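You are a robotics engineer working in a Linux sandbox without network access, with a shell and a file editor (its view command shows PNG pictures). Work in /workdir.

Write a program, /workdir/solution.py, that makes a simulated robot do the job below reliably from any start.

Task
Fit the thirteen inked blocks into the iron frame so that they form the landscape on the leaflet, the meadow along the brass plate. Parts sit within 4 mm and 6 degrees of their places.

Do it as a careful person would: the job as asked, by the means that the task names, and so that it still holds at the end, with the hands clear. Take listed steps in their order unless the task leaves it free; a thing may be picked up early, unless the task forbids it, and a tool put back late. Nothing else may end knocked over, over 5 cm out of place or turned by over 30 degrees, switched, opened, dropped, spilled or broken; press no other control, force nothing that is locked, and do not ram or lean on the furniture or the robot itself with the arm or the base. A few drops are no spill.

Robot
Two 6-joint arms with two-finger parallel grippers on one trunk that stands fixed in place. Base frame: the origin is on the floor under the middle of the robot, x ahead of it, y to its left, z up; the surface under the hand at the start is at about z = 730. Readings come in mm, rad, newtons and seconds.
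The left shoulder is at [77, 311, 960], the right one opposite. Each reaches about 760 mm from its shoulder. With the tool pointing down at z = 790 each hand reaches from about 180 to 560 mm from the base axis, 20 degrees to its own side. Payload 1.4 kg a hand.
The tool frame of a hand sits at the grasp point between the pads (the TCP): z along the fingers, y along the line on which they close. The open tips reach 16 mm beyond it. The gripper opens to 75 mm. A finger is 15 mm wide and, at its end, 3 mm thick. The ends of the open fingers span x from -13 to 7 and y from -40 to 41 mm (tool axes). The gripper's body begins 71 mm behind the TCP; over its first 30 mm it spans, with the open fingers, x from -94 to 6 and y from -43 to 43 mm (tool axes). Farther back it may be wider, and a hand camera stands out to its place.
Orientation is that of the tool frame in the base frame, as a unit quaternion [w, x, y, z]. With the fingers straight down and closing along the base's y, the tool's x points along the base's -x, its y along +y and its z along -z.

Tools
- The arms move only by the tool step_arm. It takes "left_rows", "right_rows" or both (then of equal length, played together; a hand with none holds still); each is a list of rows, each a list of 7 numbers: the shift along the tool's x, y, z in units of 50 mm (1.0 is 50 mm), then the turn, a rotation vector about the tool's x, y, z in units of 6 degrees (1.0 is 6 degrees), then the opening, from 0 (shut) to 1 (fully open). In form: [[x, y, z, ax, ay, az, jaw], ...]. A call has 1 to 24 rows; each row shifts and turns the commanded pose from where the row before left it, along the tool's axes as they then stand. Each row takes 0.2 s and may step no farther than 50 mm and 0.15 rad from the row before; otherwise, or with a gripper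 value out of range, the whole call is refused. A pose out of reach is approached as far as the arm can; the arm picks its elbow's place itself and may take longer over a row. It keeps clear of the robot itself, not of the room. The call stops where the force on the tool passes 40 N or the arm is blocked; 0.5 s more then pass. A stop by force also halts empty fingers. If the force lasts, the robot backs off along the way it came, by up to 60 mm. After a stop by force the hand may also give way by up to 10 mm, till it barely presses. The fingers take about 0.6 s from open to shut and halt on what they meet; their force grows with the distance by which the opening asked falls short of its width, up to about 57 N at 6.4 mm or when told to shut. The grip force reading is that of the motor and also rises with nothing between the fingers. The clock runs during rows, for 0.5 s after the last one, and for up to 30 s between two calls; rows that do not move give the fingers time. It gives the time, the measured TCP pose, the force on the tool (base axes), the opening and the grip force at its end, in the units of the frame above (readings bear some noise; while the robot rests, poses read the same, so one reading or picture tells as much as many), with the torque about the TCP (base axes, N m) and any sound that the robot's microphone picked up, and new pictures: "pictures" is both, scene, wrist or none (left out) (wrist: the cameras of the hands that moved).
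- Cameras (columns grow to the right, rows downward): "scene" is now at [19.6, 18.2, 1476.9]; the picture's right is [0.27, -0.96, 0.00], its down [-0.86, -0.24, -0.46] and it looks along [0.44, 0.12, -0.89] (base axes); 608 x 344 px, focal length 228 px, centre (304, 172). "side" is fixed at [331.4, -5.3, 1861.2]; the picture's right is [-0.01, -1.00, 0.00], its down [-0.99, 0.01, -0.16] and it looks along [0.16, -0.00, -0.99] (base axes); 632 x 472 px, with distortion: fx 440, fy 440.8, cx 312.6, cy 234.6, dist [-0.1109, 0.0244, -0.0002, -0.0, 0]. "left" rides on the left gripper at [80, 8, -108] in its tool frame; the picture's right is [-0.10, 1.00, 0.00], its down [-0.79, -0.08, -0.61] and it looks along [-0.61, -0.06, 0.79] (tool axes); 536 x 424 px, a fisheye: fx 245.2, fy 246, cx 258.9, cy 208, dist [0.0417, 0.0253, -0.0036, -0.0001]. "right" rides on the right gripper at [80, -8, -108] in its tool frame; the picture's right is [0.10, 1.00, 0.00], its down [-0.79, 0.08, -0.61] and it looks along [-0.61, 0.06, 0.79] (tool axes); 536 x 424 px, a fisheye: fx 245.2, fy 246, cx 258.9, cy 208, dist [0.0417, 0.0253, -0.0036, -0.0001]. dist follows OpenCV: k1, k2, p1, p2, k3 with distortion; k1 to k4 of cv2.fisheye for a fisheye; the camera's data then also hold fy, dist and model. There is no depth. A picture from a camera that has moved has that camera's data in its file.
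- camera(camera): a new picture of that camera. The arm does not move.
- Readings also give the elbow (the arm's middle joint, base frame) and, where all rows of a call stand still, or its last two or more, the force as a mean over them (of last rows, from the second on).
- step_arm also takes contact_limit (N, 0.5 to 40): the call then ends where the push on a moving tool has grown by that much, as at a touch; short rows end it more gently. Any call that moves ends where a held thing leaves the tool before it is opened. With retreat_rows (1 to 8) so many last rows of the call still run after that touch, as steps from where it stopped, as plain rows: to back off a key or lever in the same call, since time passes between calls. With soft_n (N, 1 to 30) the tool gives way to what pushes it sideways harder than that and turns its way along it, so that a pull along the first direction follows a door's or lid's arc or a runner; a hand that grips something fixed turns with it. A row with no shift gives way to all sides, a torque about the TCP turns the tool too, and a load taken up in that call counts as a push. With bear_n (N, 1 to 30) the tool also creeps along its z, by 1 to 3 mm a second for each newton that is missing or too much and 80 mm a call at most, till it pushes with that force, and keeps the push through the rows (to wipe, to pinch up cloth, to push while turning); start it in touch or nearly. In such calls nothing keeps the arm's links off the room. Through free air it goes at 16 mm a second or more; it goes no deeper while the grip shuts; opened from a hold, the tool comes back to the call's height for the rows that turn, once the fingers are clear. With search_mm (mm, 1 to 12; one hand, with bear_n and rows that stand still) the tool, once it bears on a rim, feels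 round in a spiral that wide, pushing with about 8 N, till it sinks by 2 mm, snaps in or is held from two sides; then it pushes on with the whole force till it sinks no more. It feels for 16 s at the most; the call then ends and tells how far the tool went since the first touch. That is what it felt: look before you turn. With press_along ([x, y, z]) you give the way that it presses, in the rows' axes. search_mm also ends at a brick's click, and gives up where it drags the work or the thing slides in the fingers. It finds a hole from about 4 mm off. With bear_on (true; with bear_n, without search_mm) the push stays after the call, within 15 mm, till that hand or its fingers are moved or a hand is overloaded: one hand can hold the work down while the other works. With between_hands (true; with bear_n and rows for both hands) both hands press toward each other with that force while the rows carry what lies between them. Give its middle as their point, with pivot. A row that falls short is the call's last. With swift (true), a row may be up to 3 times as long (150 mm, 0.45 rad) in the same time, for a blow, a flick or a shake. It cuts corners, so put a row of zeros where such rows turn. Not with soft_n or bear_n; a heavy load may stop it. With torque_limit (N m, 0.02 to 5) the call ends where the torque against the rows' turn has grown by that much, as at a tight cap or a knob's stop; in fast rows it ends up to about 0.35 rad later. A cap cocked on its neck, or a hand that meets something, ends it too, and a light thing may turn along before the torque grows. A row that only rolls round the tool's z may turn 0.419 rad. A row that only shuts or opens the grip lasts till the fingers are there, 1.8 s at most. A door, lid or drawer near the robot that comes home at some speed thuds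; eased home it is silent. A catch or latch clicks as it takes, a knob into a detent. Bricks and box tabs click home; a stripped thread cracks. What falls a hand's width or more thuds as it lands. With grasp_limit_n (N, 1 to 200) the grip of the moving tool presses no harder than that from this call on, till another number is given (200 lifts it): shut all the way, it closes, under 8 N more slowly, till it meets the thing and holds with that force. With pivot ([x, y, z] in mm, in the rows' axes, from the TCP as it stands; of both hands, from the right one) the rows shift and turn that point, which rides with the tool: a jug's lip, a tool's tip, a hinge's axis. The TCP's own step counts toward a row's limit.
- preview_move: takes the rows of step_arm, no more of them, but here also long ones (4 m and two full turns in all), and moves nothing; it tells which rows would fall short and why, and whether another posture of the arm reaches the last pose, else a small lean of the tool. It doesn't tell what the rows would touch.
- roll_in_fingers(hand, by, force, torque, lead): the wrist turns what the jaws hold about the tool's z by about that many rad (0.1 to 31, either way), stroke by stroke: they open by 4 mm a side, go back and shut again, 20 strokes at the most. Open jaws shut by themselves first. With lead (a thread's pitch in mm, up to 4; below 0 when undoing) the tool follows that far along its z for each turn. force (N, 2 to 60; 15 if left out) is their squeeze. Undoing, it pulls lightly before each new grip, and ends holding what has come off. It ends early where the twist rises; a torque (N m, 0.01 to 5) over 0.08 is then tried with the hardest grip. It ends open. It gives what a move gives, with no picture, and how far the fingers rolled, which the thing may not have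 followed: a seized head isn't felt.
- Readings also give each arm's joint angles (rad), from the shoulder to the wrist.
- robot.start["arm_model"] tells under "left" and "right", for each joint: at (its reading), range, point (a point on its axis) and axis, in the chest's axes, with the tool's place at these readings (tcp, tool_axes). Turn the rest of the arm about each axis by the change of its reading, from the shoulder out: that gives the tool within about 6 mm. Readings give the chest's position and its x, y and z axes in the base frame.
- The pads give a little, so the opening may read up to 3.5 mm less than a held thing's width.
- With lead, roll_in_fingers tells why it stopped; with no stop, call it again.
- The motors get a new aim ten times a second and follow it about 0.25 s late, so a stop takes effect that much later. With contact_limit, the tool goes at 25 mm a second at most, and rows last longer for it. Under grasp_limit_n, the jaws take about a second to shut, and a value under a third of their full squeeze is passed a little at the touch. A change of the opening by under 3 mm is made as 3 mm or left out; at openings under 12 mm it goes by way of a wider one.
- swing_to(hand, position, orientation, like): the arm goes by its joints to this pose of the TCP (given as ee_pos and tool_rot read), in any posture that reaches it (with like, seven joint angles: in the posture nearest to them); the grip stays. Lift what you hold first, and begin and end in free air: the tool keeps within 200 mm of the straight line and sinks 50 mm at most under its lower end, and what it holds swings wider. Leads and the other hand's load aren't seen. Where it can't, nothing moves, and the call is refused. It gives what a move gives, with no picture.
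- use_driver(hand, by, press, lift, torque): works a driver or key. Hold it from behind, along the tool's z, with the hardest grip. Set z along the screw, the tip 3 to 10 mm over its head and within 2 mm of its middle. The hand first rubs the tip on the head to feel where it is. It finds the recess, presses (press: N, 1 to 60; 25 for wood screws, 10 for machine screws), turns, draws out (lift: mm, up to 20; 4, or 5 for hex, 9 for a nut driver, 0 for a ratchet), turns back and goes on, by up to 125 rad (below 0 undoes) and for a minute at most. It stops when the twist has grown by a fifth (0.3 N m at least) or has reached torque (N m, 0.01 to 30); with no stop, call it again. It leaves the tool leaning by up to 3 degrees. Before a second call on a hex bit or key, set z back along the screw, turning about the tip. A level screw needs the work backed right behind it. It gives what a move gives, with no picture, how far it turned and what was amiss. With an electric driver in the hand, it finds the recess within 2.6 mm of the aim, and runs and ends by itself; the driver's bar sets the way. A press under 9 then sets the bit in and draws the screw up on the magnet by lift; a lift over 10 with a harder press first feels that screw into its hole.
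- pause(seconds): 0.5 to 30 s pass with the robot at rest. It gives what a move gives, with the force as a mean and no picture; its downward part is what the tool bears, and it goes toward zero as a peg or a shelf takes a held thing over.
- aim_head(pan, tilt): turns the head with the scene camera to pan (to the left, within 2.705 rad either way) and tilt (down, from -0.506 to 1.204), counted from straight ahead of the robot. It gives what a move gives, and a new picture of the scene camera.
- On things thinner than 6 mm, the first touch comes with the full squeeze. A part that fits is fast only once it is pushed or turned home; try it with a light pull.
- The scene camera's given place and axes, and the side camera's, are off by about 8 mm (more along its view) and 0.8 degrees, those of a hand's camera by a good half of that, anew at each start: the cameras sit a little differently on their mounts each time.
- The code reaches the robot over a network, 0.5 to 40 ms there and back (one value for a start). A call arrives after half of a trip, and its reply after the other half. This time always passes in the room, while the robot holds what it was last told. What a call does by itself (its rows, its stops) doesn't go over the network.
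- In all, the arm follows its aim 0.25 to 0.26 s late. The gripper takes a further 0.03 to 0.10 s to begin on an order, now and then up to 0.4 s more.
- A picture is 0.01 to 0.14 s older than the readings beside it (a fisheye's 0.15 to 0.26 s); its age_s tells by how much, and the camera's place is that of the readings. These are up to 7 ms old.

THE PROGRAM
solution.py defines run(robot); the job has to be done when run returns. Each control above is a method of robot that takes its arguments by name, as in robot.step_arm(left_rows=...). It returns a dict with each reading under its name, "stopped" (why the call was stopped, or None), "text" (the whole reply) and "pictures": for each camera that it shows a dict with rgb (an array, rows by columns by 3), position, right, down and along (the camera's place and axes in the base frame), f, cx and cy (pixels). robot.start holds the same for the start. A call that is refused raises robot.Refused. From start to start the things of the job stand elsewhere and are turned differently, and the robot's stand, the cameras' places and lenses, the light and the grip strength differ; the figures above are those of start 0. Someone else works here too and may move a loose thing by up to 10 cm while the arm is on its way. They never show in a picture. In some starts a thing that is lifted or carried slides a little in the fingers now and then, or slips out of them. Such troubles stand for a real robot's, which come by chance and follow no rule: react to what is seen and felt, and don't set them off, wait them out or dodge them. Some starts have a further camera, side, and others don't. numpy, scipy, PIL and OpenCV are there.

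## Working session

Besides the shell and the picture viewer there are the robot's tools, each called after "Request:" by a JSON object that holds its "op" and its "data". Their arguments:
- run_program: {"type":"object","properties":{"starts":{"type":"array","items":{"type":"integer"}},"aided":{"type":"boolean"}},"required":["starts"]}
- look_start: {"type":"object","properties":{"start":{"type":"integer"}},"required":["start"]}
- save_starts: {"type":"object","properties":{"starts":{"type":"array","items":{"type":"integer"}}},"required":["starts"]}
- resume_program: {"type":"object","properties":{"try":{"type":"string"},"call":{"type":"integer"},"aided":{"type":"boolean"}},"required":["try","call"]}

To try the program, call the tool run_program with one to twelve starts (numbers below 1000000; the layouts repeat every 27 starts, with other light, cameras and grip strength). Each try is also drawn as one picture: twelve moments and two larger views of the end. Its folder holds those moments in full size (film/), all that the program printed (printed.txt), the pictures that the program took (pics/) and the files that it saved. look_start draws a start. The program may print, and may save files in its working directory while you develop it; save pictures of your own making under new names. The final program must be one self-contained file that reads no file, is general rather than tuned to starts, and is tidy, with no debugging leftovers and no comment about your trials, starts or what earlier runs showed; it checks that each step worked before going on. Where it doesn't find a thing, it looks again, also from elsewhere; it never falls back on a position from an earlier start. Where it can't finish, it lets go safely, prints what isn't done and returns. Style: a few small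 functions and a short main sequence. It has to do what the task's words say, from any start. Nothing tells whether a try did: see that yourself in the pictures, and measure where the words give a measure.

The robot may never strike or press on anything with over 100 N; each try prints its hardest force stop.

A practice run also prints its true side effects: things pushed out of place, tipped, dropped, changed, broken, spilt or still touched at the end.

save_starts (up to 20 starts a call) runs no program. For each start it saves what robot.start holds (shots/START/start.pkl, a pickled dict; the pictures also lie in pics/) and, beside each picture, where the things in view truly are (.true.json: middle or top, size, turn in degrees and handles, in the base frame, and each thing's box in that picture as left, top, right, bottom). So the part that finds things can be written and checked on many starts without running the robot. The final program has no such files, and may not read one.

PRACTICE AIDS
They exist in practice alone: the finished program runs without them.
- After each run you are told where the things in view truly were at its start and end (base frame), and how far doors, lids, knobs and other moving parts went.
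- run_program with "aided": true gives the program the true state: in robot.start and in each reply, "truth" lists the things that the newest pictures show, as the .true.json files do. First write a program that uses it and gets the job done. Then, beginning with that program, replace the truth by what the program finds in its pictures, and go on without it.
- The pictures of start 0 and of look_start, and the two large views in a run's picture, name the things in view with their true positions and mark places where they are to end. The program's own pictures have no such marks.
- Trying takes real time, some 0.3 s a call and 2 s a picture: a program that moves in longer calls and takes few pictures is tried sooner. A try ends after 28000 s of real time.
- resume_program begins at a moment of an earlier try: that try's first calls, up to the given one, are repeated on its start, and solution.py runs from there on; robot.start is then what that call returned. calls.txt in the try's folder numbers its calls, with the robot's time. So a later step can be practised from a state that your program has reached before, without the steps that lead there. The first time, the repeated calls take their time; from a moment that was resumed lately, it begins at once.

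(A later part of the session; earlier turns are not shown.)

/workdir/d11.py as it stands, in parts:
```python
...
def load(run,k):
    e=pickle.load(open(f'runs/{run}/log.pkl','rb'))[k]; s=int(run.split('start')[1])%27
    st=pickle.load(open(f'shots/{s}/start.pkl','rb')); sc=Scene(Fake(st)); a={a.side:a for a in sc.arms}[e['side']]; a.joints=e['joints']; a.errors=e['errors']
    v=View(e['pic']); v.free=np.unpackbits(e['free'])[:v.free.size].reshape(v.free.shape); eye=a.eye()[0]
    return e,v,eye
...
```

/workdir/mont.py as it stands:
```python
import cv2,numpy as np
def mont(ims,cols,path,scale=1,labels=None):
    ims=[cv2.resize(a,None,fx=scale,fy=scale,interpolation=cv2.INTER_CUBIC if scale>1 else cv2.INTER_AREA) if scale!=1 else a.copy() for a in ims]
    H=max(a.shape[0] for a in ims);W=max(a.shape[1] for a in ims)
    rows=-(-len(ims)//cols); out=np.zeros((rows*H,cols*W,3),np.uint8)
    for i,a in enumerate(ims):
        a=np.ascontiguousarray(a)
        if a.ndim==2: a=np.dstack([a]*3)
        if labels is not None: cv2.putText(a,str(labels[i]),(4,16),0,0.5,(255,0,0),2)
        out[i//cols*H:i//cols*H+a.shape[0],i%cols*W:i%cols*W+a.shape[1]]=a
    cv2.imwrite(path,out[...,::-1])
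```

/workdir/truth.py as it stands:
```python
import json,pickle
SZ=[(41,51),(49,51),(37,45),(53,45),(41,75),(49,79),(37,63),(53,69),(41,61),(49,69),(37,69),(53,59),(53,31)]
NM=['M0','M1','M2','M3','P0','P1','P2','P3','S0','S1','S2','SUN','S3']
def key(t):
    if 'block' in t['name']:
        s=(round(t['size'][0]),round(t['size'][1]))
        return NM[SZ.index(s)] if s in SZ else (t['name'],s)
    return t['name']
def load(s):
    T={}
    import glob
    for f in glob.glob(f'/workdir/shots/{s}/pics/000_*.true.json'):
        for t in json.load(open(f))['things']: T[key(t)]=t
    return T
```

Request:
{"op": "run_program", "data": {"starts": [118,123,150,177,145,138,142,151,153,154,157,149], "aided": true}}

```text
start 118: the program ran to its end; ended at 884 s after 654 calls; force stops 0; side effects: none; picture: runs/022_start118/film.png
truly, at the start (base frame, mm): iron frame middle [472.0, 0.0, 746.0], turned -90.0 degrees; meadow block middle [292.0, -244.0, 741.0], turned -93.0 degrees; mountain block middle [422.0, -168.0, 749.0], turned -94.0 degrees; sky block middle [609.0, 164.0, 749.0], turned 137.0 degrees; meadow block middle [652.0, -360.0, 749.0], turned 95.0 degrees; mountain block middle [422.0, 168.0, 749.0], turned -92.0 degrees; sky block middle [569.0, -256.0, 749.0], turned 96.0 degrees; meadow block middle [317.0, -358.0, 741.0], turned 54.0 degrees; mountain block middle [528.0, 344.0, 749.0], turned -95.0 degrees; sky block middle [531.0, -380.0, 749.0], turned -41.0 degrees; meadow block middle [277.0, 332.0, 741.0], turned -174.0 degrees; mountain block middle [528.0, 256.0, 749.0], turned -95.0 degrees; sun block middle [422.0, 256.0, 749.0], turned -85.0 degrees; sky block middle [605.0, 53.0, 749.0], turned -139.0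 degrees; gray project board middle [540.0, 0.0, 734.0], turned -90.0 degrees
truly, at the end (base frame, mm): iron frame middle [472.0, -1.0, 746.0], turned -90.0 degrees; meadow block middle [422.0, 69.0, 754.0], turned -90.0 degrees; mountain block middle [474.0, 68.0, 754.0], turned -90.0 degrees; sky block middle [515.0, 68.0, 754.0], turned -90.0 degrees; meadow block middle [422.0, 23.0, 754.0], turned -90.0 degrees; mountain block middle [472.0, 23.0, 754.0], turned -90.0 degrees; sky block middle [509.0, 22.0, 754.0], turned -90.0 degrees; meadow block middle [419.0, -21.0, 754.0], turned -90.0 degrees; mountain block middle [464.0, -21.0, 754.0], turned -90.0 degrees; sky block middle [512.0, -21.0, 754.0], turned -90.0 degrees; meadow block middle [419.0, -66.0, 754.0], turned -90.0 degrees; mountain block middle [461.0, -67.0, 754.0], turned -90.0 degrees; sun block middle [491.0, -67.0, 754.0], turned -90.0 degrees; sky block middle [529.0, -67.0, 754.0], turned -90.0 degrees; yellow t-shirt middle [531.0, 497.0, 763.0], its own corners (two of the hem, then the upper outer ends) [[578.0, 480.0, 731.0], [513.0, 485.0, 731.0], [446.0, 480.0, 731.0], [595.0, 535.0, 731.0]], the middle of its top edge [488.0, 494.0, 770.0], 18% lying open
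Setback: the meadow block 1 has moved.
Setback: the mountain block 1 does not lie flat in its place.
All thirteen blocks lie in the frame.
real 986 180

start 123: the program ran to its end; ended at 799 s after 566 calls; force stops 0; side effects: none; picture: runs/022_start123/film.png
truly, at the start (base frame, mm): iron frame middle [421.0, -3.0, 746.0], turned 179.0 degrees; meadow block middle [311.0, -214.0, 741.0], turned 1.0 degrees; mountain block middle [472.0, -168.0, 749.0], turned -94.0 degrees; sky block middle [635.0, -86.0, 749.0], turned -104.0 degrees; meadow block middle [579.0, -222.0, 749.0], turned 71.0 degrees; mountain block middle [361.0, 223.0, 741.0], turned 18.0 degrees; sky block middle [691.0, -374.0, 749.0], turned 71.0 degrees; meadow block middle [320.0, -296.0, 741.0], turned 113.0 degrees; mountain block middle [578.0, 344.0, 749.0], turned -95.0 degrees; sky block middle [578.0, -359.0, 749.0], turned -23.0 degrees; meadow block middle [332.0, 362.0, 741.0], turned 95.0 degrees; mountain block middle [578.0, 256.0, 749.0], turned -95.0 degrees; sun block middle [472.0, 256.0, 749.0], turned -85.0 degrees; sky block middle [699.0, -205.0, 749.0], turned 106.0 degrees; gray project board middle [590.0, 0.0, 734.0], turned -90.0 degrees
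truly, at the end (base frame, mm): iron frame middle [420.0, -2.0, 746.0], turned 180.0 degrees; meadow block middle [488.0, 47.0, 759.0], turned 180.0 degrees; mountain block middle [488.0, -5.0, 759.0], turned 179.0 degrees; sky block middle [488.0, -45.0, 759.0], turned 179.0 degrees; meadow block middle [443.0, 47.0, 755.0], turned 180.0 degrees; mountain block middle [443.0, -2.0, 755.0], turned 180.0 degrees; sky block middle [442.0, -41.0, 755.0], turned 180.0 degrees; meadow block middle [399.0, 50.0, 752.0], turned 180.0 degrees; mountain block middle [399.0, 6.0, 752.0], turned 180.0 degrees; sky block middle [399.0, -41.0, 752.0], turned 180.0 degrees; meadow block middle [354.0, 50.0, 749.0], turned 180.0 degrees; mountain block middle [354.0, 9.0, 749.0], turned 180.0 degrees; sun block middle [354.0, -22.0, 749.0], turned 180.0 degrees; sky block middle [354.0, -59.0, 749.0], turned 180.0 degrees; yellow t-shirt middle [581.0, 497.0, 763.0], its own corners (two of the hem, then the upper outer ends) [[628.0, 480.0, 731.0], [563.0, 485.0, 731.0], [496.0, 480.0, 731.0], [645.0, 535.0, 731.0]], the middle of its top edge [538.0, 494.0, 770.0], 18% lying open
All thirteen blocks lie in the frame.
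real 902 154

start 150: the program ran to its end; ended at 811 s after 570 calls; force stops 0; side effects: none; picture: runs/022_start150/film.png
truly, at the start (base frame, mm): iron frame middle [421.0, -3.0, 746.0], turned 179.0 degrees; meadow block middle [311.0, -214.0, 741.0], turned 1.0 degrees; mountain block middle [472.0, -168.0, 749.0], turned -94.0 degrees; sky block middle [635.0, -86.0, 749.0], turned -104.0 degrees; meadow block middle [579.0, -222.0, 749.0], turned 71.0 degrees; mountain block middle [361.0, 223.0, 741.0], turned 18.0 degrees; sky block middle [691.0, -374.0, 749.0], turned 71.0 degrees; meadow block middle [320.0, -296.0, 741.0], turned 113.0 degrees; mountain block middle [578.0, 344.0, 749.0], turned -95.0 degrees; sky block middle [578.0, -359.0, 749.0], turned -23.0 degrees; meadow block middle [332.0, 362.0, 741.0], turned 95.0 degrees; mountain block middle [578.0, 256.0, 749.0], turned -95.0 degrees; sun block middle [472.0, 256.0, 749.0], turned -85.0 degrees; sky block middle [699.0, -205.0, 749.0], turned 106.0 degrees; yellow t-shirt middle [581.0, 497.0, 763.0], its own corners (two of the hem, then the upper outer ends) [[628.0, 480.0, 731.0], [563.0, 485.0, 731.0], [496.0, 480.0, 731.0], [645.0, 535.0, 731.0]], the middle of its top edge [538.0, 494.0, 770.0], 18% lying open
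truly, at the end (base frame, mm): iron frame middle [420.0, -2.0, 746.0], turned 180.0 degrees; meadow block middle [488.0, 47.0, 759.0], turned 180.0 degrees; mountain block middle [488.0, -5.0, 759.0], turned 179.0 degrees; sky block middle [489.0, -44.0, 759.0], turned 180.0 degrees; meadow block middle [443.0, 47.0, 755.0], turned 180.0 degrees; mountain block middle [442.0, -2.0, 755.0], turned 180.0 degrees; sky block middle [442.0, -41.0, 755.0], turned 180.0 degrees; meadow block middle [399.0, 50.0, 752.0], turned 180.0 degrees; mountain block middle [399.0, 6.0, 752.0], turned 180.0 degrees; sky block middle [399.0, -41.0, 752.0], turned 180.0 degrees; meadow block middle [354.0, 50.0, 749.0], turned 180.0 degrees; mountain block middle [354.0, 9.0, 749.0], turned 180.0 degrees; sun block middle [354.0, -22.0, 749.0], turned 180.0 degrees; sky block middle [354.0, -59.0, 749.0], turned 180.0 degrees; yellow t-shirt middle [581.0, 497.0, 763.0], its own corners (two of the hem, then the upper outer ends) [[628.0, 480.0, 731.0], [563.0, 485.0, 731.0], [496.0, 480.0, 731.0], [645.0, 535.0, 731.0]], the middle of its top edge [538.0, 494.0, 770.0], 18% lying open
Setback: the meadow block 4 has moved.
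Setback: the fingers missed the meadow block 4.
All thirteen blocks lie in the frame.
real 946 160

start 177: the program ran to its end; ended at 797 s after 554 calls; force stops 0; side effects: none; picture: runs/022_start177/film.png
truly, at the start (base frame, mm): iron frame middle [421.0, -3.0, 746.0], turned 179.0 degrees; meadow block middle [311.0, -214.0, 741.0], turned 1.0 degrees; mountain block middle [472.0, -168.0, 749.0], turned -94.0 degrees; sky block middle [635.0, -86.0, 749.0], turned -104.0 degrees; meadow block middle [579.0, -222.0, 749.0], turned 71.0 degrees; mountain block middle [361.0, 223.0, 741.0], turned 18.0 degrees; sky block middle [691.0, -374.0, 749.0], turned 71.0 degrees; meadow block middle [320.0, -296.0, 741.0], turned 113.0 degrees; mountain block middle [578.0, 344.0, 749.0], turned -95.0 degrees; sky block middle [578.0, -359.0, 749.0], turned -23.0 degrees; meadow block middle [332.0, 362.0, 741.0], turned 95.0 degrees; mountain block middle [578.0, 256.0, 749.0], turned -95.0 degrees; sun block middle [472.0, 256.0, 749.0], turned -85.0 degrees; sky block middle [699.0, -205.0, 749.0], turned 106.0 degrees; gray project board middle [590.0, 0.0, 734.0], turned -90.0 degrees
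truly, at the end (base frame, mm): iron frame middle [420.0, -2.0, 746.0], turned 180.0 degrees; meadow block middle [488.0, 47.0, 759.0], turned 179.0 degrees; mountain block middle [488.0, -4.0, 759.0], turned 179.0 degrees; sky block middle [488.0, -45.0, 759.0], turned 179.0 degrees; meadow block middle [443.0, 47.0, 755.0], turned 180.0 degrees; mountain block middle [442.0, -2.0, 755.0], turned 180.0 degrees; sky block middle [442.0, -41.0, 755.0], turned 180.0 degrees; meadow block middle [399.0, 50.0, 752.0], turned 180.0 degrees; mountain block middle [399.0, 6.0, 752.0], turned 180.0 degrees; sky block middle [399.0, -41.0, 752.0], turned 180.0 degrees; meadow block middle [354.0, 50.0, 749.0], turned 180.0 degrees; mountain block middle [354.0, 9.0, 749.0], turned 180.0 degrees; sun block middle [354.0, -22.0, 749.0], turned 180.0 degrees; sky block middle [354.0, -59.0, 749.0], turned 180.0 degrees; yellow t-shirt middle [581.0, 497.0, 763.0], its own corners (two of the hem, then the upper outer ends) [[628.0, 480.0, 731.0], [563.0, 485.0, 731.0], [496.0, 480.0, 731.0], [645.0, 535.0, 731.0]], the middle of its top edge [538.0, 494.0, 770.0], 18% lying open
All thirteen blocks lie in the frame.
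real 914 145

start 145: the program ran to its end; ended at 904 s after 664 calls; force stops 0; side effects: none; picture: runs/022_start145/film.png
truly, at the start (base frame, mm): iron frame middle [472.0, 0.0, 746.0], turned -90.0 degrees; meadow block middle [292.0, -244.0, 741.0], turned -93.0 degrees; mountain block middle [422.0, -168.0, 749.0], turned -94.0 degrees; sky block middle [609.0, 164.0, 749.0], turned 137.0 degrees; meadow block middle [652.0, -360.0, 749.0], turned 95.0 degrees; mountain block middle [422.0, 168.0, 749.0], turned -92.0 degrees; sky block middle [569.0, -256.0, 749.0], turned 96.0 degrees; meadow block middle [317.0, -358.0, 741.0], turned 54.0 degrees; mountain block middle [528.0, 344.0, 749.0], turned -95.0 degrees; sky block middle [531.0, -380.0, 749.0], turned -41.0 degrees; meadow block middle [277.0, 332.0, 741.0], turned -174.0 degrees; mountain block middle [528.0, 256.0, 749.0], turned -95.0 degrees; sun block middle [422.0, 256.0, 749.0], turned -85.0 degrees; sky block middle [605.0, 53.0, 749.0], turned -139.0 degrees; gray project board middle [540.0, 0.0, 734.0], turned -90.0 degrees
truly, at the end (base frame, mm): iron frame middle [472.0, -1.0, 746.0], turned -90.0 degrees; meadow block middle [422.0, 68.0, 754.0], turned -90.0 degrees; mountain block middle [474.0, 68.0, 754.0], turned -90.0 degrees; sky block middle [515.0, 68.0, 754.0], turned -90.0 degrees; meadow block middle [422.0, 23.0, 754.0], turned -90.0 degrees; mountain block middle [472.0, 23.0, 754.0], turned -90.0 degrees; sky block middle [510.0, 22.0, 754.0], turned -90.0 degrees; meadow block middle [419.0, -21.0, 754.0], turned -90.0 degrees; mountain block middle [464.0, -21.0, 754.0], turned -90.0 degrees; sky block middle [511.0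, -21.0, 754.0], turned -90.0 degrees; meadow block middle [419.0, -67.0, 754.0], turned -90.0 degrees; mountain block middle [461.0, -67.0, 754.0], turned -90.0 degrees; sun block middle [491.0, -67.0, 754.0], turned -90.0 degrees; sky block middle [530.0, -67.0, 754.0], turned -90.0 degrees; yellow t-shirt middle [531.0, 497.0, 763.0], its own corners (two of the hem, then the upper outer ends) [[578.0, 480.0, 731.0], [513.0, 485.0, 731.0], [446.0, 480.0, 731.0], [595.0, 535.0, 731.0]], the middle of its top edge [488.0, 494.0, 770.0], 18% lying open
Setback: the sky block 3 does not lie flat in its place.
Setback: the sky block 3 does not lie flat in its place.
All thirteen blocks lie in the frame.
real 999 178

start 138: the program ran to its end; ended at 737 s after 562 calls; force stops 0; side effects: none; picture: runs/022_start138/film.png
truly, at the start (base frame, mm): iron frame middle [428.0, 98.0, 746.0], turned -8.0 degrees; meadow block middle [381.0, -203.0, 741.0], turned -92.0 degrees; mountain block middle [413.0, -60.0, 747.0], turned -78.0 degrees; sky block middle [618.0, 33.0, 749.0], turned 52.0 degrees; meadow block middle [646.0, -130.0, 749.0], turned 153.0 degrees; mountain block middle [371.0, 282.0, 741.0], turned -14.0 degrees; sky block middle [726.0, -243.0, 749.0], turned 3.0 degrees; meadow block middle [466.0, -216.0, 749.0], turned -164.0 degrees; mountain block middle [675.0, 379.0, 749.0], turned 33.0 degrees; sky block middle [579.0, -286.0, 748.0], turned -107.0 degrees; meadow block middle [472.0, 444.0, 749.0], turned -178.0 degrees; mountain block middle [578.0, 356.0, 749.0], turned -95.0 degrees; sun block middle [464.0, 327.0, 749.0], turned -69.0 degrees; sky block middle [601.0, 171.0, 749.0], turned -128.0 degrees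; yellow t-shirt middle [581.0, 597.0, 763.0], its own corners (two of the hem, then the upper outer ends) [[628.0, 580.0, 731.0], [563.0, 585.0, 731.0], [496.0, 580.0, 731.0], [645.0, 635.0, 731.0]], the middle of its top edge [538.0, 594.0, 770.0], 18% lying open; gray project board middle [590.0, 100.0, 734.0], turned -90.0 degrees
truly, at the end (base frame, mm): iron frame middle [429.0, 97.0, 746.0], turned -8.0 degrees; meadow block middle [353.0, 58.0, 754.0], turned -9.0 degrees; mountain block middle [361.0, 109.0, 754.0], turned -9.0 degrees; sky block middle [366.0, 150.0, 754.0], turned -8.0 degrees; meadow block middle [398.0, 51.0, 754.0], turned -9.0 degrees; mountain block middle [405.0, 100.0, 754.0], turned -9.0 degrees; sky block middle [411.0, 139.0, 754.0], turned -8.0 degrees; meadow block middle [441.0, 42.0, 754.0], turned -8.0 degrees; mountain block middle [447.0, 86.0, 754.0], turned -8.0 degrees; sky block middle [454.0, 132.0, 754.0], turned -8.0 degrees; meadow block middle [486.0, 35.0, 754.0], turned -8.0 degrees; mountain block middle [492.0, 76.0, 754.0], turned -8.0 degrees; sun block middle [496.0, 106.0, 754.0], turned -8.0 degrees; sky block middle [502.0, 144.0, 754.0], turned -8.0 degrees; yellow t-shirt middle [581.0, 597.0, 763.0], its own corners (two of the hem, then the upper outer ends) [[628.0, 580.0, 731.0], [563.0, 585.0, 731.0], [496.0, 580.0, 731.0], [645.0, 635.0, 731.0]], the middle of its top edge [538.0, 594.0, 770.0], 18% lying open
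Setback: the left arm stopped: stopped in row 5 (left hand): the held thing left the tool; the commanded pose is now the measured one.
All thirteen blocks lie in the frame.
real 837 155

start 142: the program ran to its end; ended at 808 s after 605 calls; force stops 0; side effects: none; picture: runs/022_start142/film.png
truly, at the start (base frame, mm): iron frame middle [522.0, 50.0, 746.0], turned -90.0 degrees; meadow block middle [472.0, -294.0, 749.0], turned -6.0 degrees; mountain block middle [337.0, -139.0, 741.0], turned 98.0 degrees; sky block middle [670.0, 100.0, 749.0], turned -99.0 degrees; meadow block middle [576.0, -175.0, 749.0], turned 93.0 degrees; mountain block middle [472.0, 218.0, 749.0], turned -92.0 degrees; sky block middle [674.0, -295.0, 749.0], turned -48.0 degrees; meadow block middle [462.0, -164.0, 749.0], turned -78.0 degrees; mountain block middle [578.0, 394.0, 749.0], turned -95.0 degrees; sky block middle [578.0, -294.0, 749.0], turned -89.0 degrees; meadow block middle [472.0, 394.0, 749.0], turned -178.0 degrees; mountain block middle [578.0, 306.0, 749.0], turned -95.0 degrees; sun block middle [472.0, 306.0, 749.0], turned -85.0 degrees; sky block middle [701.0, -69.0, 749.0], turned 164.0 degrees; yellow t-shirt middle [581.0, 547.0, 763.0], its own corners (two of the hem, then the upper outer ends) [[628.0, 530.0, 731.0], [563.0, 535.0, 731.0], [496.0, 530.0, 731.0], [645.0, 585.0, 731.0]], the middle of its top edge [538.0, 544.0, 770.0], 18% lying open
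truly, at the end (base frame, mm): iron frame middle [522.0, 49.0, 746.0], turned -90.0 degrees; meadow block middle [472.0, 118.0, 754.0], turned -90.0 degrees; mountain block middle [523.0, 118.0, 754.0], turned -90.0 degrees; sky block middle [565.0, 119.0, 754.0], turned -91.0 degrees; meadow block middle [472.0, 72.0, 754.0], turned -90.0 degrees; mountain block middle [522.0, 72.0, 754.0], turned -90.0 degrees; sky block middle [560.0, 72.0, 754.0], turned -90.0 degrees; meadow block middle [469.0, 29.0, 754.0], turned -90.0 degrees; mountain block middle [514.0, 29.0, 754.0], turned -90.0 degrees; sky block middle [560.0, 29.0, 754.0], turned -90.0 degrees; meadow block middle [469.0, -16.0, 754.0], turned -90.0 degrees; mountain block middle [511.0, -16.0, 754.0], turned -90.0 degrees; sun block middle [541.0, -16.0, 754.0], turned -90.0 degrees; sky block middle [578.0, -16.0, 754.0], turned -90.0 degrees; yellow t-shirt middle [581.0, 547.0, 763.0], its own corners (two of the hem, then the upper outer ends) [[628.0, 530.0, 731.0], [563.0, 535.0, 731.0], [496.0, 530.0, 731.0], [645.0, 585.0, 731.0]], the middle of its top edge [538.0, 544.0, 770.0], 18% lying open
Setback: the meadow block 2 has moved.
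Setback: the meadow block 2 does not lie flat in its place.
Setback: the meadow block 2 does not lie flat in its place.
Setback: the meadow block 1 has moved.
All thirteen blocks lie in the frame.
real 905 164

start 151: the program ran to its end; ended at 797 s after 583 calls; force stops 0; side effects: none; picture: runs/022_start151/film.png
truly, at the start (base frame, mm): iron frame middle [489.0, 7.0, 746.0], turned 89.0 degrees; meadow block middle [385.0, -358.0, 749.0], turned 95.0 degrees; mountain block middle [309.0, -205.0, 741.0], turned 57.0 degrees; sky block middle [669.0, -79.0, 749.0], turned -2.0 degrees; meadow block middle [628.0, -242.0, 749.0], turned -41.0 degrees; mountain block middle [422.0, 168.0, 749.0], turned -92.0 degrees; sky block middle [679.0, -374.0, 749.0], turned 145.0 degrees; meadow block middle [422.0, -256.0, 749.0], turned -4.0 degrees; mountain block middle [628.0, 337.0, 749.0], turned -72.0 degrees; sky block middle [520.0, -253.0, 749.0], turned 127.0 degrees; meadow block middle [396.0, 360.0, 749.0], turned 156.0 degrees; mountain block middle [528.0, 256.0, 749.0], turned -95.0 degrees; sun block middle [422.0, 256.0, 749.0], turned -85.0 degrees; sky block middle [533.0, -150.0, 749.0], turned 49.0 degrees; gray project board middle [540.0, 0.0, 734.0], turned -90.0 degrees
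truly, at the end (base frame, mm): iron frame middle [489.0, 7.0, 746.0], turned 89.0 degrees; meadow block middle [538.0, -62.0, 754.0], turned 89.0 degrees; mountain block middle [487.0, -62.0, 754.0], turned 89.0 degrees; sky block middle [446.0, -61.0, 754.0], turned 89.0 degrees; meadow block middle [539.0, -17.0, 754.0], turned 89.0 degrees; mountain block middle [489.0, -16.0, 754.0], turned 89.0 degrees; sky block middle [451.0, -15.0, 754.0], turned 89.0 degrees; meadow block middle [542.0, 27.0, 754.0], turned 89.0 degrees; mountain block middle [498.0, 27.0, 754.0], turned 89.0 degrees; sky block middle [451.0, 28.0, 754.0], turned 89.0 degrees; meadow block middle [543.0, 72.0, 754.0], turned 89.0 degrees; mountain block middle [501.0, 73.0, 754.0], turned 89.0 degrees; sun block middle [471.0, 73.0, 754.0], turned 89.0 degrees; sky block middle [433.0, 74.0, 754.0], turned 89.0 degrees; yellow t-shirt middle [531.0, 497.0, 763.0], its own corners (two of the hem, then the upper outer ends) [[578.0, 480.0, 731.0], [513.0, 485.0, 731.0], [446.0, 480.0, 731.0], [595.0, 535.0, 731.0]], the middle of its top edge [488.0, 494.0, 770.0], 18% lying open
Setback: the right arm stopped: stopped in row 5 (right hand): the held thing left the tool; the commanded pose is now the measured one.
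Setback: the left arm stopped: stopped in row 5 (left hand): the held thing left the tool; the commanded pose is now the measured one.
All thirteen blocks lie in the frame.
real 898 165

start 153: the program ran to its end; ended at 782 s after 568 calls; force stops 0; side effects: none; picture: runs/022_start153/film.png
truly, at the start (base frame, mm): iron frame middle [425.0, 106.0, 746.0], turned 170.0 degrees; meadow block middle [494.0, -250.0, 749.0], turned -39.0 degrees; mountain block middle [298.0, -62.0, 741.0], turned 77.0 degrees; sky block middle [528.0, 268.0, 749.0], turned -92.0 degrees; meadow block middle [528.0, -156.0, 749.0], turned 6.0 degrees; mountain block middle [232.0, 231.0, 741.0], turned 136.0 degrees; sky block middle [713.0, -204.0, 747.0], turned -167.0 degrees; meadow block middle [422.0, -156.0, 749.0], turned -4.0 degrees; mountain block middle [539.0, 461.0, 749.0], turned -80.0 degrees; sky block middle [602.0, -262.0, 749.0], turned 110.0 degrees; meadow block middle [265.0, 388.0, 741.0], turned 171.0 degrees; mountain block middle [528.0, 356.0, 749.0], turned -95.0 degrees; sun block middle [422.0, 356.0, 749.0], turned -85.0 degrees; sky block middle [649.0, -6.0, 749.0], turned 130.0 degrees; gray project board middle [540.0, 100.0, 734.0], turned -90.0 degrees
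truly, at the end (base frame, mm): iron frame middle [425.0, 107.0, 746.0], turned 170.0 degrees; meadow block middle [502.0, 144.0, 754.0], turned 170.0 degrees; mountain block middle [493.0, 93.0, 754.0], turned 170.0 degrees; sky block middle [486.0, 53.0, 754.0], turned 170.0 degrees; meadow block middle [457.0, 151.0, 754.0], turned 170.0 degrees; mountain block middle [448.0, 103.0, 754.0], turned 170.0 degrees; sky block middle [441.0, 65.0, 754.0], turned 170.0 degrees; meadow block middle [414.0, 162.0, 754.0], turned 170.0 degrees; mountain block middle [406.0, 118.0, 754.0], turned 170.0 degrees; sky block middle [398.0, 72.0, 754.0], turned 170.0 degrees; meadow block middle [369.0, 169.0, 754.0], turned 170.0 degrees; mountain block middle [362.0, 129.0, 754.0], turned 170.0 degrees; sun block middle [357.0, 99.0, 754.0], turned 170.0 degrees; sky block middle [350.0, 61.0, 754.0], turned 170.0 degrees; yellow t-shirt middle [531.0, 597.0, 763.0], its own corners (two of the hem, then the upper outer ends) [[578.0, 580.0, 731.0], [513.0, 585.0, 731.0], [446.0, 580.0, 731.0], [595.0, 635.0, 731.0]], the middle of its top edge [488.0, 594.0, 770.0], 18% lying open
Setback: the sky block 3 does not lie flat in its place.
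All thirteen blocks lie in the frame.
real 893 148

start 154: the program ran to its end; ended at 853 s after 630 calls; force stops 0; side effects: none; picture: runs/022_start154/film.png
truly, at the start (base frame, mm): iron frame middle [522.0, 50.0, 746.0], turned -90.0 degrees; meadow block middle [299.0, -207.0, 741.0], turned -99.0 degrees; mountain block middle [472.0, -118.0, 749.0], turned -94.0 degrees; sky block middle [697.0, 268.0, 749.0], turned 86.0 degrees; meadow block middle [645.0, -191.0, 749.0], turned 92.0 degrees; mountain block middle [349.0, 181.0, 741.0], turned -2.0 degrees; sky block middle [724.0, -278.0, 749.0], turned -117.0 degrees; meadow block middle [478.0, -242.0, 749.0], turned -39.0 degrees; mountain block middle [681.0, 357.0, 749.0], turned 80.0 degrees; sky block middle [579.0, -338.0, 747.0], turned -72.0 degrees; meadow block middle [427.0, 404.0, 749.0], turned -136.0 degrees; mountain block middle [578.0, 306.0, 749.0], turned -95.0 degrees; sun block middle [472.0, 306.0, 749.0], turned -85.0 degrees; sky block middle [578.0, -118.0, 749.0], turned 178.0 degrees; yellow t-shirt middle [581.0, 547.0, 763.0], its own corners (two of the hem, then the upper outer ends) [[628.0, 530.0, 731.0], [563.0, 535.0, 731.0], [496.0, 530.0, 731.0], [645.0, 585.0, 731.0]], the middle of its top edge [538.0, 544.0, 770.0], 18% lying open
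truly, at the end (base frame, mm): iron frame middle [522.0, 49.0, 746.0], turned -90.0 degrees; meadow block middle [472.0, 118.0, 754.0], turned -90.0 degrees; mountain block middle [523.0, 119.0, 754.0], turned -90.0 degrees; sky block middle [565.0, 118.0, 754.0], turned -90.0 degrees; meadow block middle [472.0, 73.0, 754.0], turned -90.0 degrees; mountain block middle [522.0, 74.0, 754.0], turned -90.0 degrees; sky block middle [560.0, 72.0, 754.0], turned -90.0 degrees; meadow block middle [469.0, 29.0, 754.0], turned -90.0 degrees; mountain block middle [514.0, 29.0, 754.0], turned -90.0 degrees; sky block middle [561.0, 29.0, 754.0], turned -90.0 degrees; meadow block middle [469.0, -16.0, 754.0], turned -90.0 degrees; mountain block middle [511.0, -16.0, 754.0], turned -90.0 degrees; sun block middle [541.0, -16.0, 754.0], turned -90.0 degrees; sky block middle [579.0, -16.0, 754.0], turned -90.0 degrees; yellow t-shirt middle [581.0, 547.0, 763.0], its own corners (two of the hem, then the upper outer ends) [[628.0, 530.0, 731.0], [563.0, 535.0, 731.0], [496.0, 530.0, 731.0], [645.0, 585.0, 731.0]], the middle of its top edge [538.0, 544.0, 770.0], 18% lying open
Setback: the sky block 3 does not go in.
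All thirteen blocks lie in the frame.
real 942 167

start 157: the program ran to its end; ended at 749 s after 521 calls; force stops 0; side effects: none; picture: runs/022_start157/film.png
truly, at the start (base frame, mm): iron frame middle [405.0, 51.0, 746.0], turned 169.0 degrees; meadow block middle [202.0, -220.0, 741.0], turned -160.0 degrees; mountain block middle [382.0, -139.0, 749.0], turned -64.0 degrees; sky block middle [651.0, 91.0, 749.0], turned 145.0 degrees; meadow block middle [528.0, -206.0, 749.0], turned 6.0 degrees; mountain block middle [422.0, 218.0, 749.0], turned -92.0 degrees; sky block middle [707.0, -245.0, 749.0], turned 69.0 degrees; meadow block middle [418.0, -293.0, 749.0], turned 26.0 degrees; mountain block middle [542.0, 414.0, 749.0], turned 1.0 degrees; sky block middle [512.0, -309.0, 749.0], turned 137.0 degrees; meadow block middle [415.0, 381.0, 749.0], turned 26.0 degrees; mountain block middle [528.0, 306.0, 749.0], turned -95.0 degrees; sun block middle [217.0, 191.0, 741.0], turned -38.0 degrees; sky block middle [594.0, -10.0, 749.0], turned -79.0 degrees; gray project board middle [540.0, 50.0, 734.0], turned -90.0 degrees
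truly, at the end (base frame, mm): iron frame middle [405.0, 51.0, 746.0], turned 168.0 degrees; meadow block middle [482.0, 86.0, 754.0], turned 168.0 degrees; mountain block middle [472.0, 36.0, 754.0], turned 168.0 degrees; sky block middle [465.0, -4.0, 754.0], turned 167.0 degrees; meadow block middle [437.0, 95.0, 754.0], turned 168.0 degrees; mountain block middle [427.0, 47.0, 754.0], turned 168.0 degrees; sky block middle [420.0, 9.0, 754.0], turned 168.0 degrees; meadow block middle [395.0, 107.0, 754.0], turned 168.0 degrees; mountain block middle [386.0, 63.0, 754.0], turned 168.0 degrees; sky block middle [377.0, 18.0, 754.0], turned 168.0 degrees; meadow block middle [351.0, 116.0, 754.0], turned 168.0 degrees; mountain block middle [343.0, 75.0, 754.0], turned 168.0 degrees; sun block middle [337.0, 46.0, 754.0], turned 168.0 degrees; sky block middle [329.0, 9.0, 754.0], turned 168.0 degrees; yellow t-shirt middle [531.0, 547.0, 763.0], its own corners (two of the hem, then the upper outer ends) [[578.0, 530.0, 731.0], [513.0, 535.0, 731.0], [446.0, 530.0, 731.0], [595.0, 585.0, 731.0]], the middle of its top edge [488.0, 544.0, 770.0], 18% lying open
All thirteen blocks lie in the frame.
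real 864 143

start 149: the program ran to its end; ended at 235 s after 157 calls; force stops 0; side effects: none; picture: runs/022_start149/film.png
truly, at the start (base frame, mm): iron frame middle [472.0, 0.0, 746.0], turned -90.0 degrees; meadow block middle [302.0, -222.0, 741.0], turned -123.0 degrees; mountain block middle [422.0, -168.0, 749.0], turned -94.0 degrees; sky block middle [564.0, 162.0, 749.0], turned 19.0 degrees; meadow block middle [540.0, -268.0, 749.0], turned 119.0 degrees; mountain block middle [266.0, 145.0, 741.0], turned -153.0 degrees; sky block middle [639.0, -312.0, 749.0], turned -112.0 degrees; meadow block middle [218.0, -255.0, 741.0], turned 19.0 degrees; mountain block middle [528.0, 344.0, 749.0], turned -95.0 degrees; sky block middle [545.0, -372.0, 749.0], turned 103.0 degrees; meadow block middle [422.0, 344.0, 749.0], turned -178.0 degrees; mountain block middle [528.0, 256.0, 749.0], turned -95.0 degrees; sun block middle [422.0, 256.0, 749.0], turned -85.0 degrees; sky block middle [646.0, -53.0, 749.0], turned -162.0 degrees; gray project board middle [540.0, 0.0, 734.0], turned -90.0 degrees
truly, at the end (base frame, mm): iron frame middle [472.0, 0.0, 746.0], turned -90.0 degrees; meadow block middle [302.0, -222.0, 741.0], turned -123.0 degrees; mountain block middle [422.0, -168.0, 749.0], turned -94.0 degrees; sky block middle [564.0, 162.0, 749.0], turned 19.0 degrees; meadow block middle [540.0, -268.0, 749.0], turned 119.0 degrees; mountain block middle [266.0, 145.0, 741.0], turned -153.0 degrees; sky block middle [639.0, -312.0, 749.0], turned -112.0 degrees; meadow block middle [218.0, -255.0, 741.0], turned 19.0 degrees; mountain block middle [528.0, 344.0, 749.0], turned -95.0 degrees; sky block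 middle [545.0, -372.0, 749.0], turned 103.0 degrees; meadow block middle [419.0, -66.0, 754.0], turned -90.0 degrees; mountain block middle [528.0, 256.0, 749.0], turned -95.0 degrees; sun block middle [422.0, 256.0, 749.0], turned -85.0 degrees; sky block middle [646.0, -53.0, 749.0], turned -162.0 degrees; yellow t-shirt middle [531.0, 497.0, 763.0], its own corners (two of the hem, then the upper outer ends) [[578.0, 480.0, 731.0], [513.0, 485.0, 731.0], [446.0, 480.0, 731.0], [595.0, 535.0, 731.0]], the middle of its top edge [488.0, 494.0, 770.0], 18% lying open
Setback: the right arm stopped: out of reach.
Setback: the right arm stopped: out of reach.
Setback: the right arm stopped: out of reach.
Setback: the right arm stopped: out of reach.
Setback: the right arm stopped: out of reach.
Setback: the right arm stopped: out of reach.
Setback: the right arm stopped: out of reach.
Setback: the right arm stopped: out of reach.
Setback: the right arm stopped: out of reach.
Setback: the right arm stopped: out of reach.
Setback: the right arm stopped: out of reach.
Setback: the right arm stopped: out of reach.
Not fitted: meadow block 3, meadow block 2, meadow block 1, mountain block 4, mountain block 3, mountain block 2, mountain block 1, sun block 4, sky block 4, sky block 3, sky block 2, sky block 1.
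real 219 43
```

```bash
cd /workdir && awk '/DONE M3/{f=1} f' runs/022_start149/notes.txt | cut -c1-420 | head -60; python3 - <<'E'
from dev import *
G=pickle.load(open('runs/022_start149/gl.pkl','rb'))
for g in G[-22:]:
    print(g['side'][0],g['pic'],g['free'],'goal',g['goal'].round(2),'q',g['joints'].round(2),g['reading'][:3,3].round(0),g['reading'][:3,2].round(2),g['reading'][:3,0].round(2))
E
```

```text
DONE M3 0 [ 0.4 -0.4  0.3  0.   0. ] 37
plan meadow block 3 right False -0.00 [ 217.9 -253.3  754.9]
REPLY ["right hand out of reach, approached as far as the arm can: row 4 (row 4: the arm would meet the robot's body; short by 8.0 mm and 0.0 rad)"]
SETBACK the right arm stopped: out of reach
plan meadow block 3 right False -0.00 [ 218.8 -252.2  753.2]
REPLY ["right hand out of reach, approached as far as the arm can: row 3 (row 3: the arm would meet the robot's body; short by 7.0 mm and 0.0 rad)"]
SETBACK the right arm stopped: out of reach
    track 29 F 0.93 0.76 [-2.5 -1.  -0.2  0.2  0.2  0.4] TRUE [ 237.2 -198.1  -12.7    0.   109. ]
plan meadow block 3 right False -0.00 [ 218.5 -253.4  754.5]
REPLY ["right hand out of reach, approached as far as the arm can: row 4 (row 4: the arm would meet the robot's body; short by 10.0 mm and 0.0 rad)"]
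SETBACK the right arm stopped: out of reach
plan meadow block 3 right False -0.00 [ 218.8 -252.8  754.1]
REPLY ["right hand out of reach, approached as far as the arm can: row 4 (row 4: the arm would meet the robot's body; short by 6.0 mm and 0.0 rad)"]
SETBACK the right arm stopped: out of reach
plan meadow block 3 right False -5.00 [ 219.1 -252.5  753.9]
REPLY ["right hand out of reach, approached as far as the arm can: row 4 (row 4: the arm would meet the robot's body; short by 8.0 mm and 0.0 rad)"]
SETBACK the right arm stopped: out of reach
    track 33 F 0.93 0.77 [-0.  -0.2 -0.6 -0.1  0.1 -0.1] TRUE [ 237.2 -198.1  -12.7    0.   109. ]
plan meadow block 3 right False -0.00 [ 219.  -253.   754.2]
REPLY ["right hand out of reach, approached as far as the arm can: row 3 (row 3: the arm would meet the robot's body; short by 9.0 mm and 0.0 rad)"]
SETBACK the right arm stopped: out of reach
plan meadow block 3 right False -0.00 [ 219.1 -252.5  753.9]
REPLY ["right hand out of reach, approached as far as the arm can: row 4 (row 4: the arm would meet the robot's body; short by 7.0 mm and 0.0 rad)"]
SETBACK the right arm stopped: out of reach
plan meadow block 3 right False -0.00 [ 219.2 -252.7  753.8]
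REPLY ["right hand out of reach, approached as far as the arm can: row 3 (row 3: the arm would meet the robot's body; short by 8.0 mm and 0.0 rad)"]
SETBACK the right arm stopped: out of reach
    track 37 F 0.91 0.77 [-0.7  0.6 -0.7  0.   0.1  0.1] TRUE [ 237.2 -198.1  -12.7    0.   109. ]
plan meadow block 3 right False -0.00 [ 219.4 -252.7  753.8]
REPLY ["right hand out of reach, approached as far as the arm can: row 5 (row 5: the arm would meet the robot's body; short by 8.0 mm and 0.0 rad)"]
SETBACK the right arm stopped: out of reach
plan meadow block 3 right False -0.00 [ 219.5 -252.4  753.7]
REPLY ["right hand out of reach, approached as far as the arm can: row 4 (row 4: the arm would meet the robot's body; short by 5.0 mm and 0.0 rad)"]
SETBACK the right arm stopped: out of reach
plan meadow block 3 right False 5.00 [ 219.7 -252.4  753.4]
REPLY ["right hand out of reach, approached as far as the arm can: row 3 (row 3: the arm would meet the robot's body; short by 9.0 mm and 0.0 rad)"]
SETBACK the right arm stopped: out of reach
    track 41 F 0.93 0.77 [-1.1 -0.8  0.1 -0.2  0.2  0.3] TRUE [ 237.2 -198.1  -12.7    0.   109. ]
plan meadow block 3 right False -0.00 [ 219.8 -252.8  753.1]
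REPLY ["right hand out of reach, approached as far as the arm can: row 4 (row 4: the arm would meet the robot's body; short by 5.0 mm and 0.0 rad)"]
SETBACK the right arm stopped: out of reach
r 35 False goal [ 0.02 -0.18  2.68  0.6   1.6   1.22] q [ 0.02 -0.18  2.68  0.6   1.6   1.22] [ 220. -260.  817.] [ 0.04 -0.03 -1.  ] [-0.37  0.93 -0.04]
r 35 True goal [ 0.02 -0.19  2.68  0.6   1.6   1.22] q [ 0.02 -0.19  2.68  0.6   1.6   1.22] [ 222. -260.  818.] [ 0.05 -0.03 -1.  ] [-0.36  0.93 -0.04]
r 36 True goal [ 0.02 -0.04  2.78  0.35  1.6   1.22] q [ 0.02 -0.11  2.73  0.47  1.6   1.22] [ 220. -260.  798.] [ 0.05 -0.03 -1.  ] [-0.36  0.93 -0.04]
r 36 False goal [ 0.02 -0.19  2.68  0.6   1.6   1.22] q [ 0.02 -0.18  2.69  0.59  1.6   1.22] [ 221. -259.  817.] [ 0.05 -0.03 -1.  ] [-0.36  0.93 -0.04]
r 36 True goal [ 0.02 -0.19  2.68  0.6   1.6   1.22] q [ 0.02 -0.19  2.69  0.59  1.6   1.22] [ 222. -259.  817.] [ 0.05 -0.03 -1.  ] [-0.36  0.93 -0.04]
r 37 True goal [ 0.03 -0.03  2.78  0.35  1.6   1.22] q [ 0.02 -0.12  2.72  0.5   1.6   1.22] [ 220. -259.  801.] [ 0.05 -0.02 -1.  ] [-0.36  0.93 -0.04]
r 37 False goal [ 0.02 -0.18  2.68  0.6   1.6   1.22] q [ 0.03 -0.18  2.68  0.59  1.6   1.22] [ 221. -259.  817.] [ 0.05 -0.03 -1.  ] [-0.37  0.93 -0.04]
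r 37 True goal [ 0.66  1.03  0.83  1.04  1.59 -0.02] q [ 0.66  1.03  0.84  1.04  1.59 -0.02] [ 467.   10.  840.] [ 0.2   0.13 -0.97] [-0.76 -0.61 -0.24]
r 38 True goal [ 0.03 -0.18  2.68  0.6   1.6   1.22] q [ 0.02 -0.19  2.68  0.6   1.6   1.22] [ 224. -260.  819.] [ 0.05 -0.03 -1.  ] [-0.37  0.93 -0.05]
r 39 True goal [ 0.02 -0.04  2.77  0.36  1.6   1.22] q [ 0.02 -0.09  2.74  0.45  1.6   1.22] [ 220. -260.  794.] [ 0.05 -0.03 -1.  ] [-0.36  0.93 -0.04]
r 39 False goal [ 0.02 -0.18  2.67  0.61  1.6   1.22] q [ 0.02 -0.18  2.68  0.6   1.6   1.23] [ 222. -260.  817.] [ 0.04 -0.03 -1.  ] [-0.36  0.93 -0.04]
r 39 True goal [ 0.02 -0.19  2.67  0.61  1.6   1.22] q [ 0.02 -0.18  2.67  0.6   1.6   1.22] [ 224. -260.  819.] [ 0.05 -0.03 -1.  ] [-0.36  0.93 -0.04]
r 40 True goal [ 0.02 -0.03  2.77  0.36  1.6   1.22] q [ 0.02 -0.09  2.73  0.46  1.6   1.23] [ 220. -259.  795.] [ 0.04 -0.03 -1.  ] [-0.36  0.93 -0.04]
r 40 False goal [ 0.02 -0.18  2.67  0.61  1.6   1.23] q [ 0.03 -0.18  2.67  0.61  1.6   1.23] [ 221. -259.  819.] [ 0.04 -0.03 -1.  ] [-0.36  0.93 -0.04]
r 40 True goal [ 0.12 -0.22  2.69  0.61  1.68  1.32] q [ 0.11 -0.23  2.69  0.62  1.68  1.31] [ 222. -257.  821.] [ 0.08 -0.1  -0.99] [-0.35  0.93 -0.12]
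r 41 True goal [ 0.13 -0.07  2.79  0.37  1.69  1.32] q [ 0.12 -0.19  2.72  0.55  1.68  1.33] [ 220. -255.  809.] [ 0.07 -0.1  -0.99] [-0.35  0.93 -0.12]
r 41 False goal [ 0.12 -0.22  2.68  0.62  1.68  1.33] q [ 0.12 -0.21  2.69  0.6   1.68  1.33] [ 221. -256.  817.] [ 0.07 -0.1  -0.99] [-0.35  0.93 -0.12]
r 41 True goal [ 0.66  1.02  0.85  1.03  1.59 -0.02] q [ 0.66  1.01  0.86  1.03  1.59 -0.03] [ 466.    9.  839.] [ 0.2   0.13 -0.97] [-0.75 -0.61 -0.24]
r 42 True goal [ 0.03 -0.19  2.67  0.61  1.6   1.23] q [ 0.03 -0.19  2.68  0.6   1.61  1.23] [ 224. -260.  819.] [ 0.05 -0.04 -1.  ] [-0.36  0.93 -0.05]
r 43 True goal [ 0.02 -0.03  2.77  0.35  1.6   1.23] q [ 0.02 -0.09  2.74  0.46  1.6   1.23] [ 220. -261.  795.] [ 0.04 -0.03 -1.  ] [-0.35  0.94 -0.04]
r 43 False goal [ 0.02 -0.18  2.67  0.61  1.6   1.23] q [ 0.03 -0.16  2.66  0.6   1.6   1.24] [ 225. -260.  818.] [ 0.04 -0.03 -1.  ] [-0.35  0.94 -0.04]
r 43 True goal [-0.51  0.03  1.92  1.14  1.58 -0.24] q [-0.51  0.04  1.91  1.15  1.58 -0.24] [ 271. -432.  948.] [ 0.03 -0.03 -1.  ] [-0.96  0.26 -0.04]
```

```bash
cd /workdir && cat src/x_prev.py; ls -la runs/*/prev* 2>/dev/null; grep -l prev *.py; for s in 145 142 153 154 118 150; do echo == $s; grep -v '    track' runs/022_start$s/notes.txt | grep -B9 -A6 -E 'SETBACK.*(flat|go in|missed)' | cut -c1-110 | head -48; done
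```

```text
import pickle
def run(robot):
    arms=[Arm(robot,'left'),Arm(robot,'right')]
    for a in arms: a.park()
    a=arms[1]; a.move(shift(330,-100,830)@pointing_down(.6,0))
    rng=np.random.default_rng(0); OUT=[]
    while len(OUT)<700:
        p=np.array([rng.uniform(170,420),rng.uniform(-450,320),rng.choice([735,745,805])]); rel=rng.uniform(-2.1,2.1); t=rng.choice([0,0,10,20,30,40,50])
        G=shift(*p)@pointing_down(a.heading(p)+rel,np.radians(t))@shift(z=-16)
        q,ok=a.solve(G,.12)
        if not ok: continue
        P=a.chain(np.linspace(a.aim,q,6))[0]
        rows=np.c_[to_step(inv(P[:-1])@P[1:])/np.repeat([50,np.radians(6)],3),np.ones(5)]
        r=robot.preview_move(right_rows=rows.tolist())
        OUT.append((p,rel,t,q,r['text']))
    pickle.dump(OUT,open('prev.pkl','wb'))
-rw-r--r-- 1 agent agent 167804 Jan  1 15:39 runs/009_start0/prev.pkl
a4.py
c3.py
c4.py
exp2.py
== 145
down [ 1.1  0.1  1.1]
picked -1.20
near [-6.9  3.6 28.2 -0.1 -0.1  0.2] 7.49
mid [-6.7  2.6 18.1 -0.2 -0.1 -0.1]
early [-3.8 -5.  16.1  0.6  2.   0.4]
low [-4.1 -2.4  9.9  0.8  1.9  0.4]
seen [ 0.7  8.2 12.9  1.5  2.  -0. ]
seen [  0.7   0.7  12.6   1.7   2.2   0.2]
after [-0.1 -0.2  7.6  9.7 -0.  -0.1] 0.93 12.61
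SETBACK the sky block 3 does not lie flat in its place
RUB [-0.1 -0.2  7.6  9.7 -0.  -0.1]
after [ 0.  -0.   8.   9.5  0.  -0.3] 0.96 12.99
SETBACK the sky block 3 does not lie flat in its place
plan sky block 3 left True 30.00 [511.5 -32.1 774.9]
down [ 0.1  2.2 -1.6]
picked -1.40
near [-5.8  3.2 29.9 -0.3  0.3 -0.3] 4.76
mid [-6.2  4.2 16.1  0.3  0.1  0.1]
early [ 4.2 -0.2 17.7  0.6  0.2  0.6]
== 142
plan meadow block 2 left True -0.00 [292.  -75.  752.6]
down [ 0.9 -0.1  1.2]
picked -1.00
near [-5.4  7.5 33.   0.2 -0.3  0.4] 6.41
mid [-5.2  5.4 17.   0.   0.1 -0.3]
early [ 2.9  5.6 16.  -0.1  0.2  0.4]
low [ 2.2  4.6  8.3 -0.3  0.3  0.2]
seen [ 0.  -0.5  7.8  0.8  0.4  0.5]
after [-0.9  2.2 -3.8  5.6 -4.1 -0.9] 0.83 7.64
SETBACK the meadow block 2 does not lie flat in its place
RUB [-1.   2.3 -3.7  5.6 -4.2 -0.8]
after [-0.2  2.8 -6.   9.3 -2.4  0.5] 0.82 10.62
SETBACK the meadow block 2 does not lie flat in its place
RUB [-0.2  2.8 -6.   9.3 -2.4  0.5]
after [ 0.1 -0.7  1.3  1.1 -0.9 -0. ] 0.82 2.00
DONE M1 3 [ 0.2  0.6  0.3  0.   0. ] 106
plan meadow block 1 right False -0.00 [ 468.1 -304.5  762.2]
down [-1.  -1.2  0.1]
picked -1.10
== 153
plan sky block 3 right True 15.00 [ 606.8 -262.8  755.2]
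down [ 1.1  0.8 -0.5]
picked -1.10
near [-6.3  5.3 31.2  0.2  0.3  0.2] 5.28
mid [-6.1  2.9 18.9 -0.2  0.2  0.1]
early [ 0.2 -0.3 12.5  1.   0.8 -0.4]
low [ 0.5 -0.2  4.8  1.1  0.8 -0.4]
seen [-1.   0.1  6.2 -1.2  1.2 -1. ]
after [-1.1  3.4  4.2  1.3  0.1 -0.6] 0.97 4.93
SETBACK the sky block 3 does not lie flat in its place
RUB [-1.1  3.4  4.2  1.3  0.1 -0.6]
after [ 0.6 -1.3  2.5 -1.3  2.  -0. ] 0.87 4.12
DONE S2 1 [-0.3 -1.2  0.3  0.   0. ] 82
DRAG sky block 2 right True 57.74 [ 729.2 -215.4  752.2] [-138.9  -17.6    0. ]
DRAG sky block 2 right True 44.36 [ 709.4 -217.   755.4] [-138.7   18.8    0. ]
plan sky block 2 right True 10.00 [ 573.2 -201.5  757.5]
== 154
mid [-5.6  2.4 14.7 -0.1 -0.3  0.1]
early [ 8.1 -6.9 18.9  0.3  0.1 -0.2]
low [ 4.1 -0.6 17.9  1.4  0.8  0. ]
seen [10.3 11.7 22.8  1.7  1.7 -0.9]
near [-0.9  4.2 28.8  0.9  0.1 -0.4] 7.32
mid [-7.5  6.4 15.6  0.9  0.3 -0.1]
early [ 2.8 -3.  17.4  1.1  0.9  0.1]
low [-0.7  1.7 16.8  1.7  1.1  0.3]
seen [-1.5 -5.3 13.4 -0.3  2.2 -1.5]
SETBACK the sky block 3 does not go in
aside [295. -70. 752.] 0.00 35.00
plan sky block 3 left True 25.00 [303.7 -77.7 755.9]
down [ 1.7  0.3  0.1]
picked -1.30
near [-3.   4.7 30.5  0.4 -0.9 -0.4] 5.97
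mid [-5.6  4.4 18.2  0.2 -0.2  0.3]
== 118
plan mountain block 1 right True 20.00 [ 399.1 -178.4  763.9]
down [ 0.1 -0.5 -0.4]
picked -1.20
near [-7.6 -0.2 30.7 -0.7  0.   0.1] 6.69
mid [-6.9  4.6 17.5  0.1  0.2  0.1]
early [ 1.6 -4.2 11.8  0.6  1.4 -0.4]
low [ 0.8 -2.4  7.8  0.6  1.  -0.3]
seen [ 0.6  1.2  7.8  1.8  1.7 -0.4]
after [-0.9  3.9 -1.   1.9 -0.5 -0.4] 0.84 2.34
SETBACK the mountain block 1 does not lie flat in its place
RUB [-0.9  3.9 -1.   1.9 -0.5 -0.4]
after [-0.7  2.   0.7  1.3  2.   1. ] 0.74 1.77
DONE P0 1 [-0.3  2.2  0.3  0.   1. ] 68
plan sun block 4 left False -0.00 [ 422.2  243.9  757.5]
down [ 0.3  0.4  1. ]
picked -1.00
== 150
missing []
plan meadow block 4 left False -0.00 [ 334.5  357.2  752.7]
SETBACK the meadow block 4 has moved
plan meadow block 4 left False -0.00 [ 321.1  351.7  777.3]
down [-0.3  1.3 -1.8]
down [ 1.1  0.7  0.7]
picked -53.40
SETBACK the fingers missed the meadow block 4
plan meadow block 4 left False -5.00 [ 382.5  431.   752.7]
down [ 1.4 -2.1  0.2]
picked -1.00
aside [ 334.5  357.2  752.7] 0.00 5.00
plan meadow block 4 left True -0.00 [ 328.2  359.7  756.4]
down [ 3.2  0.2  1. ]
```

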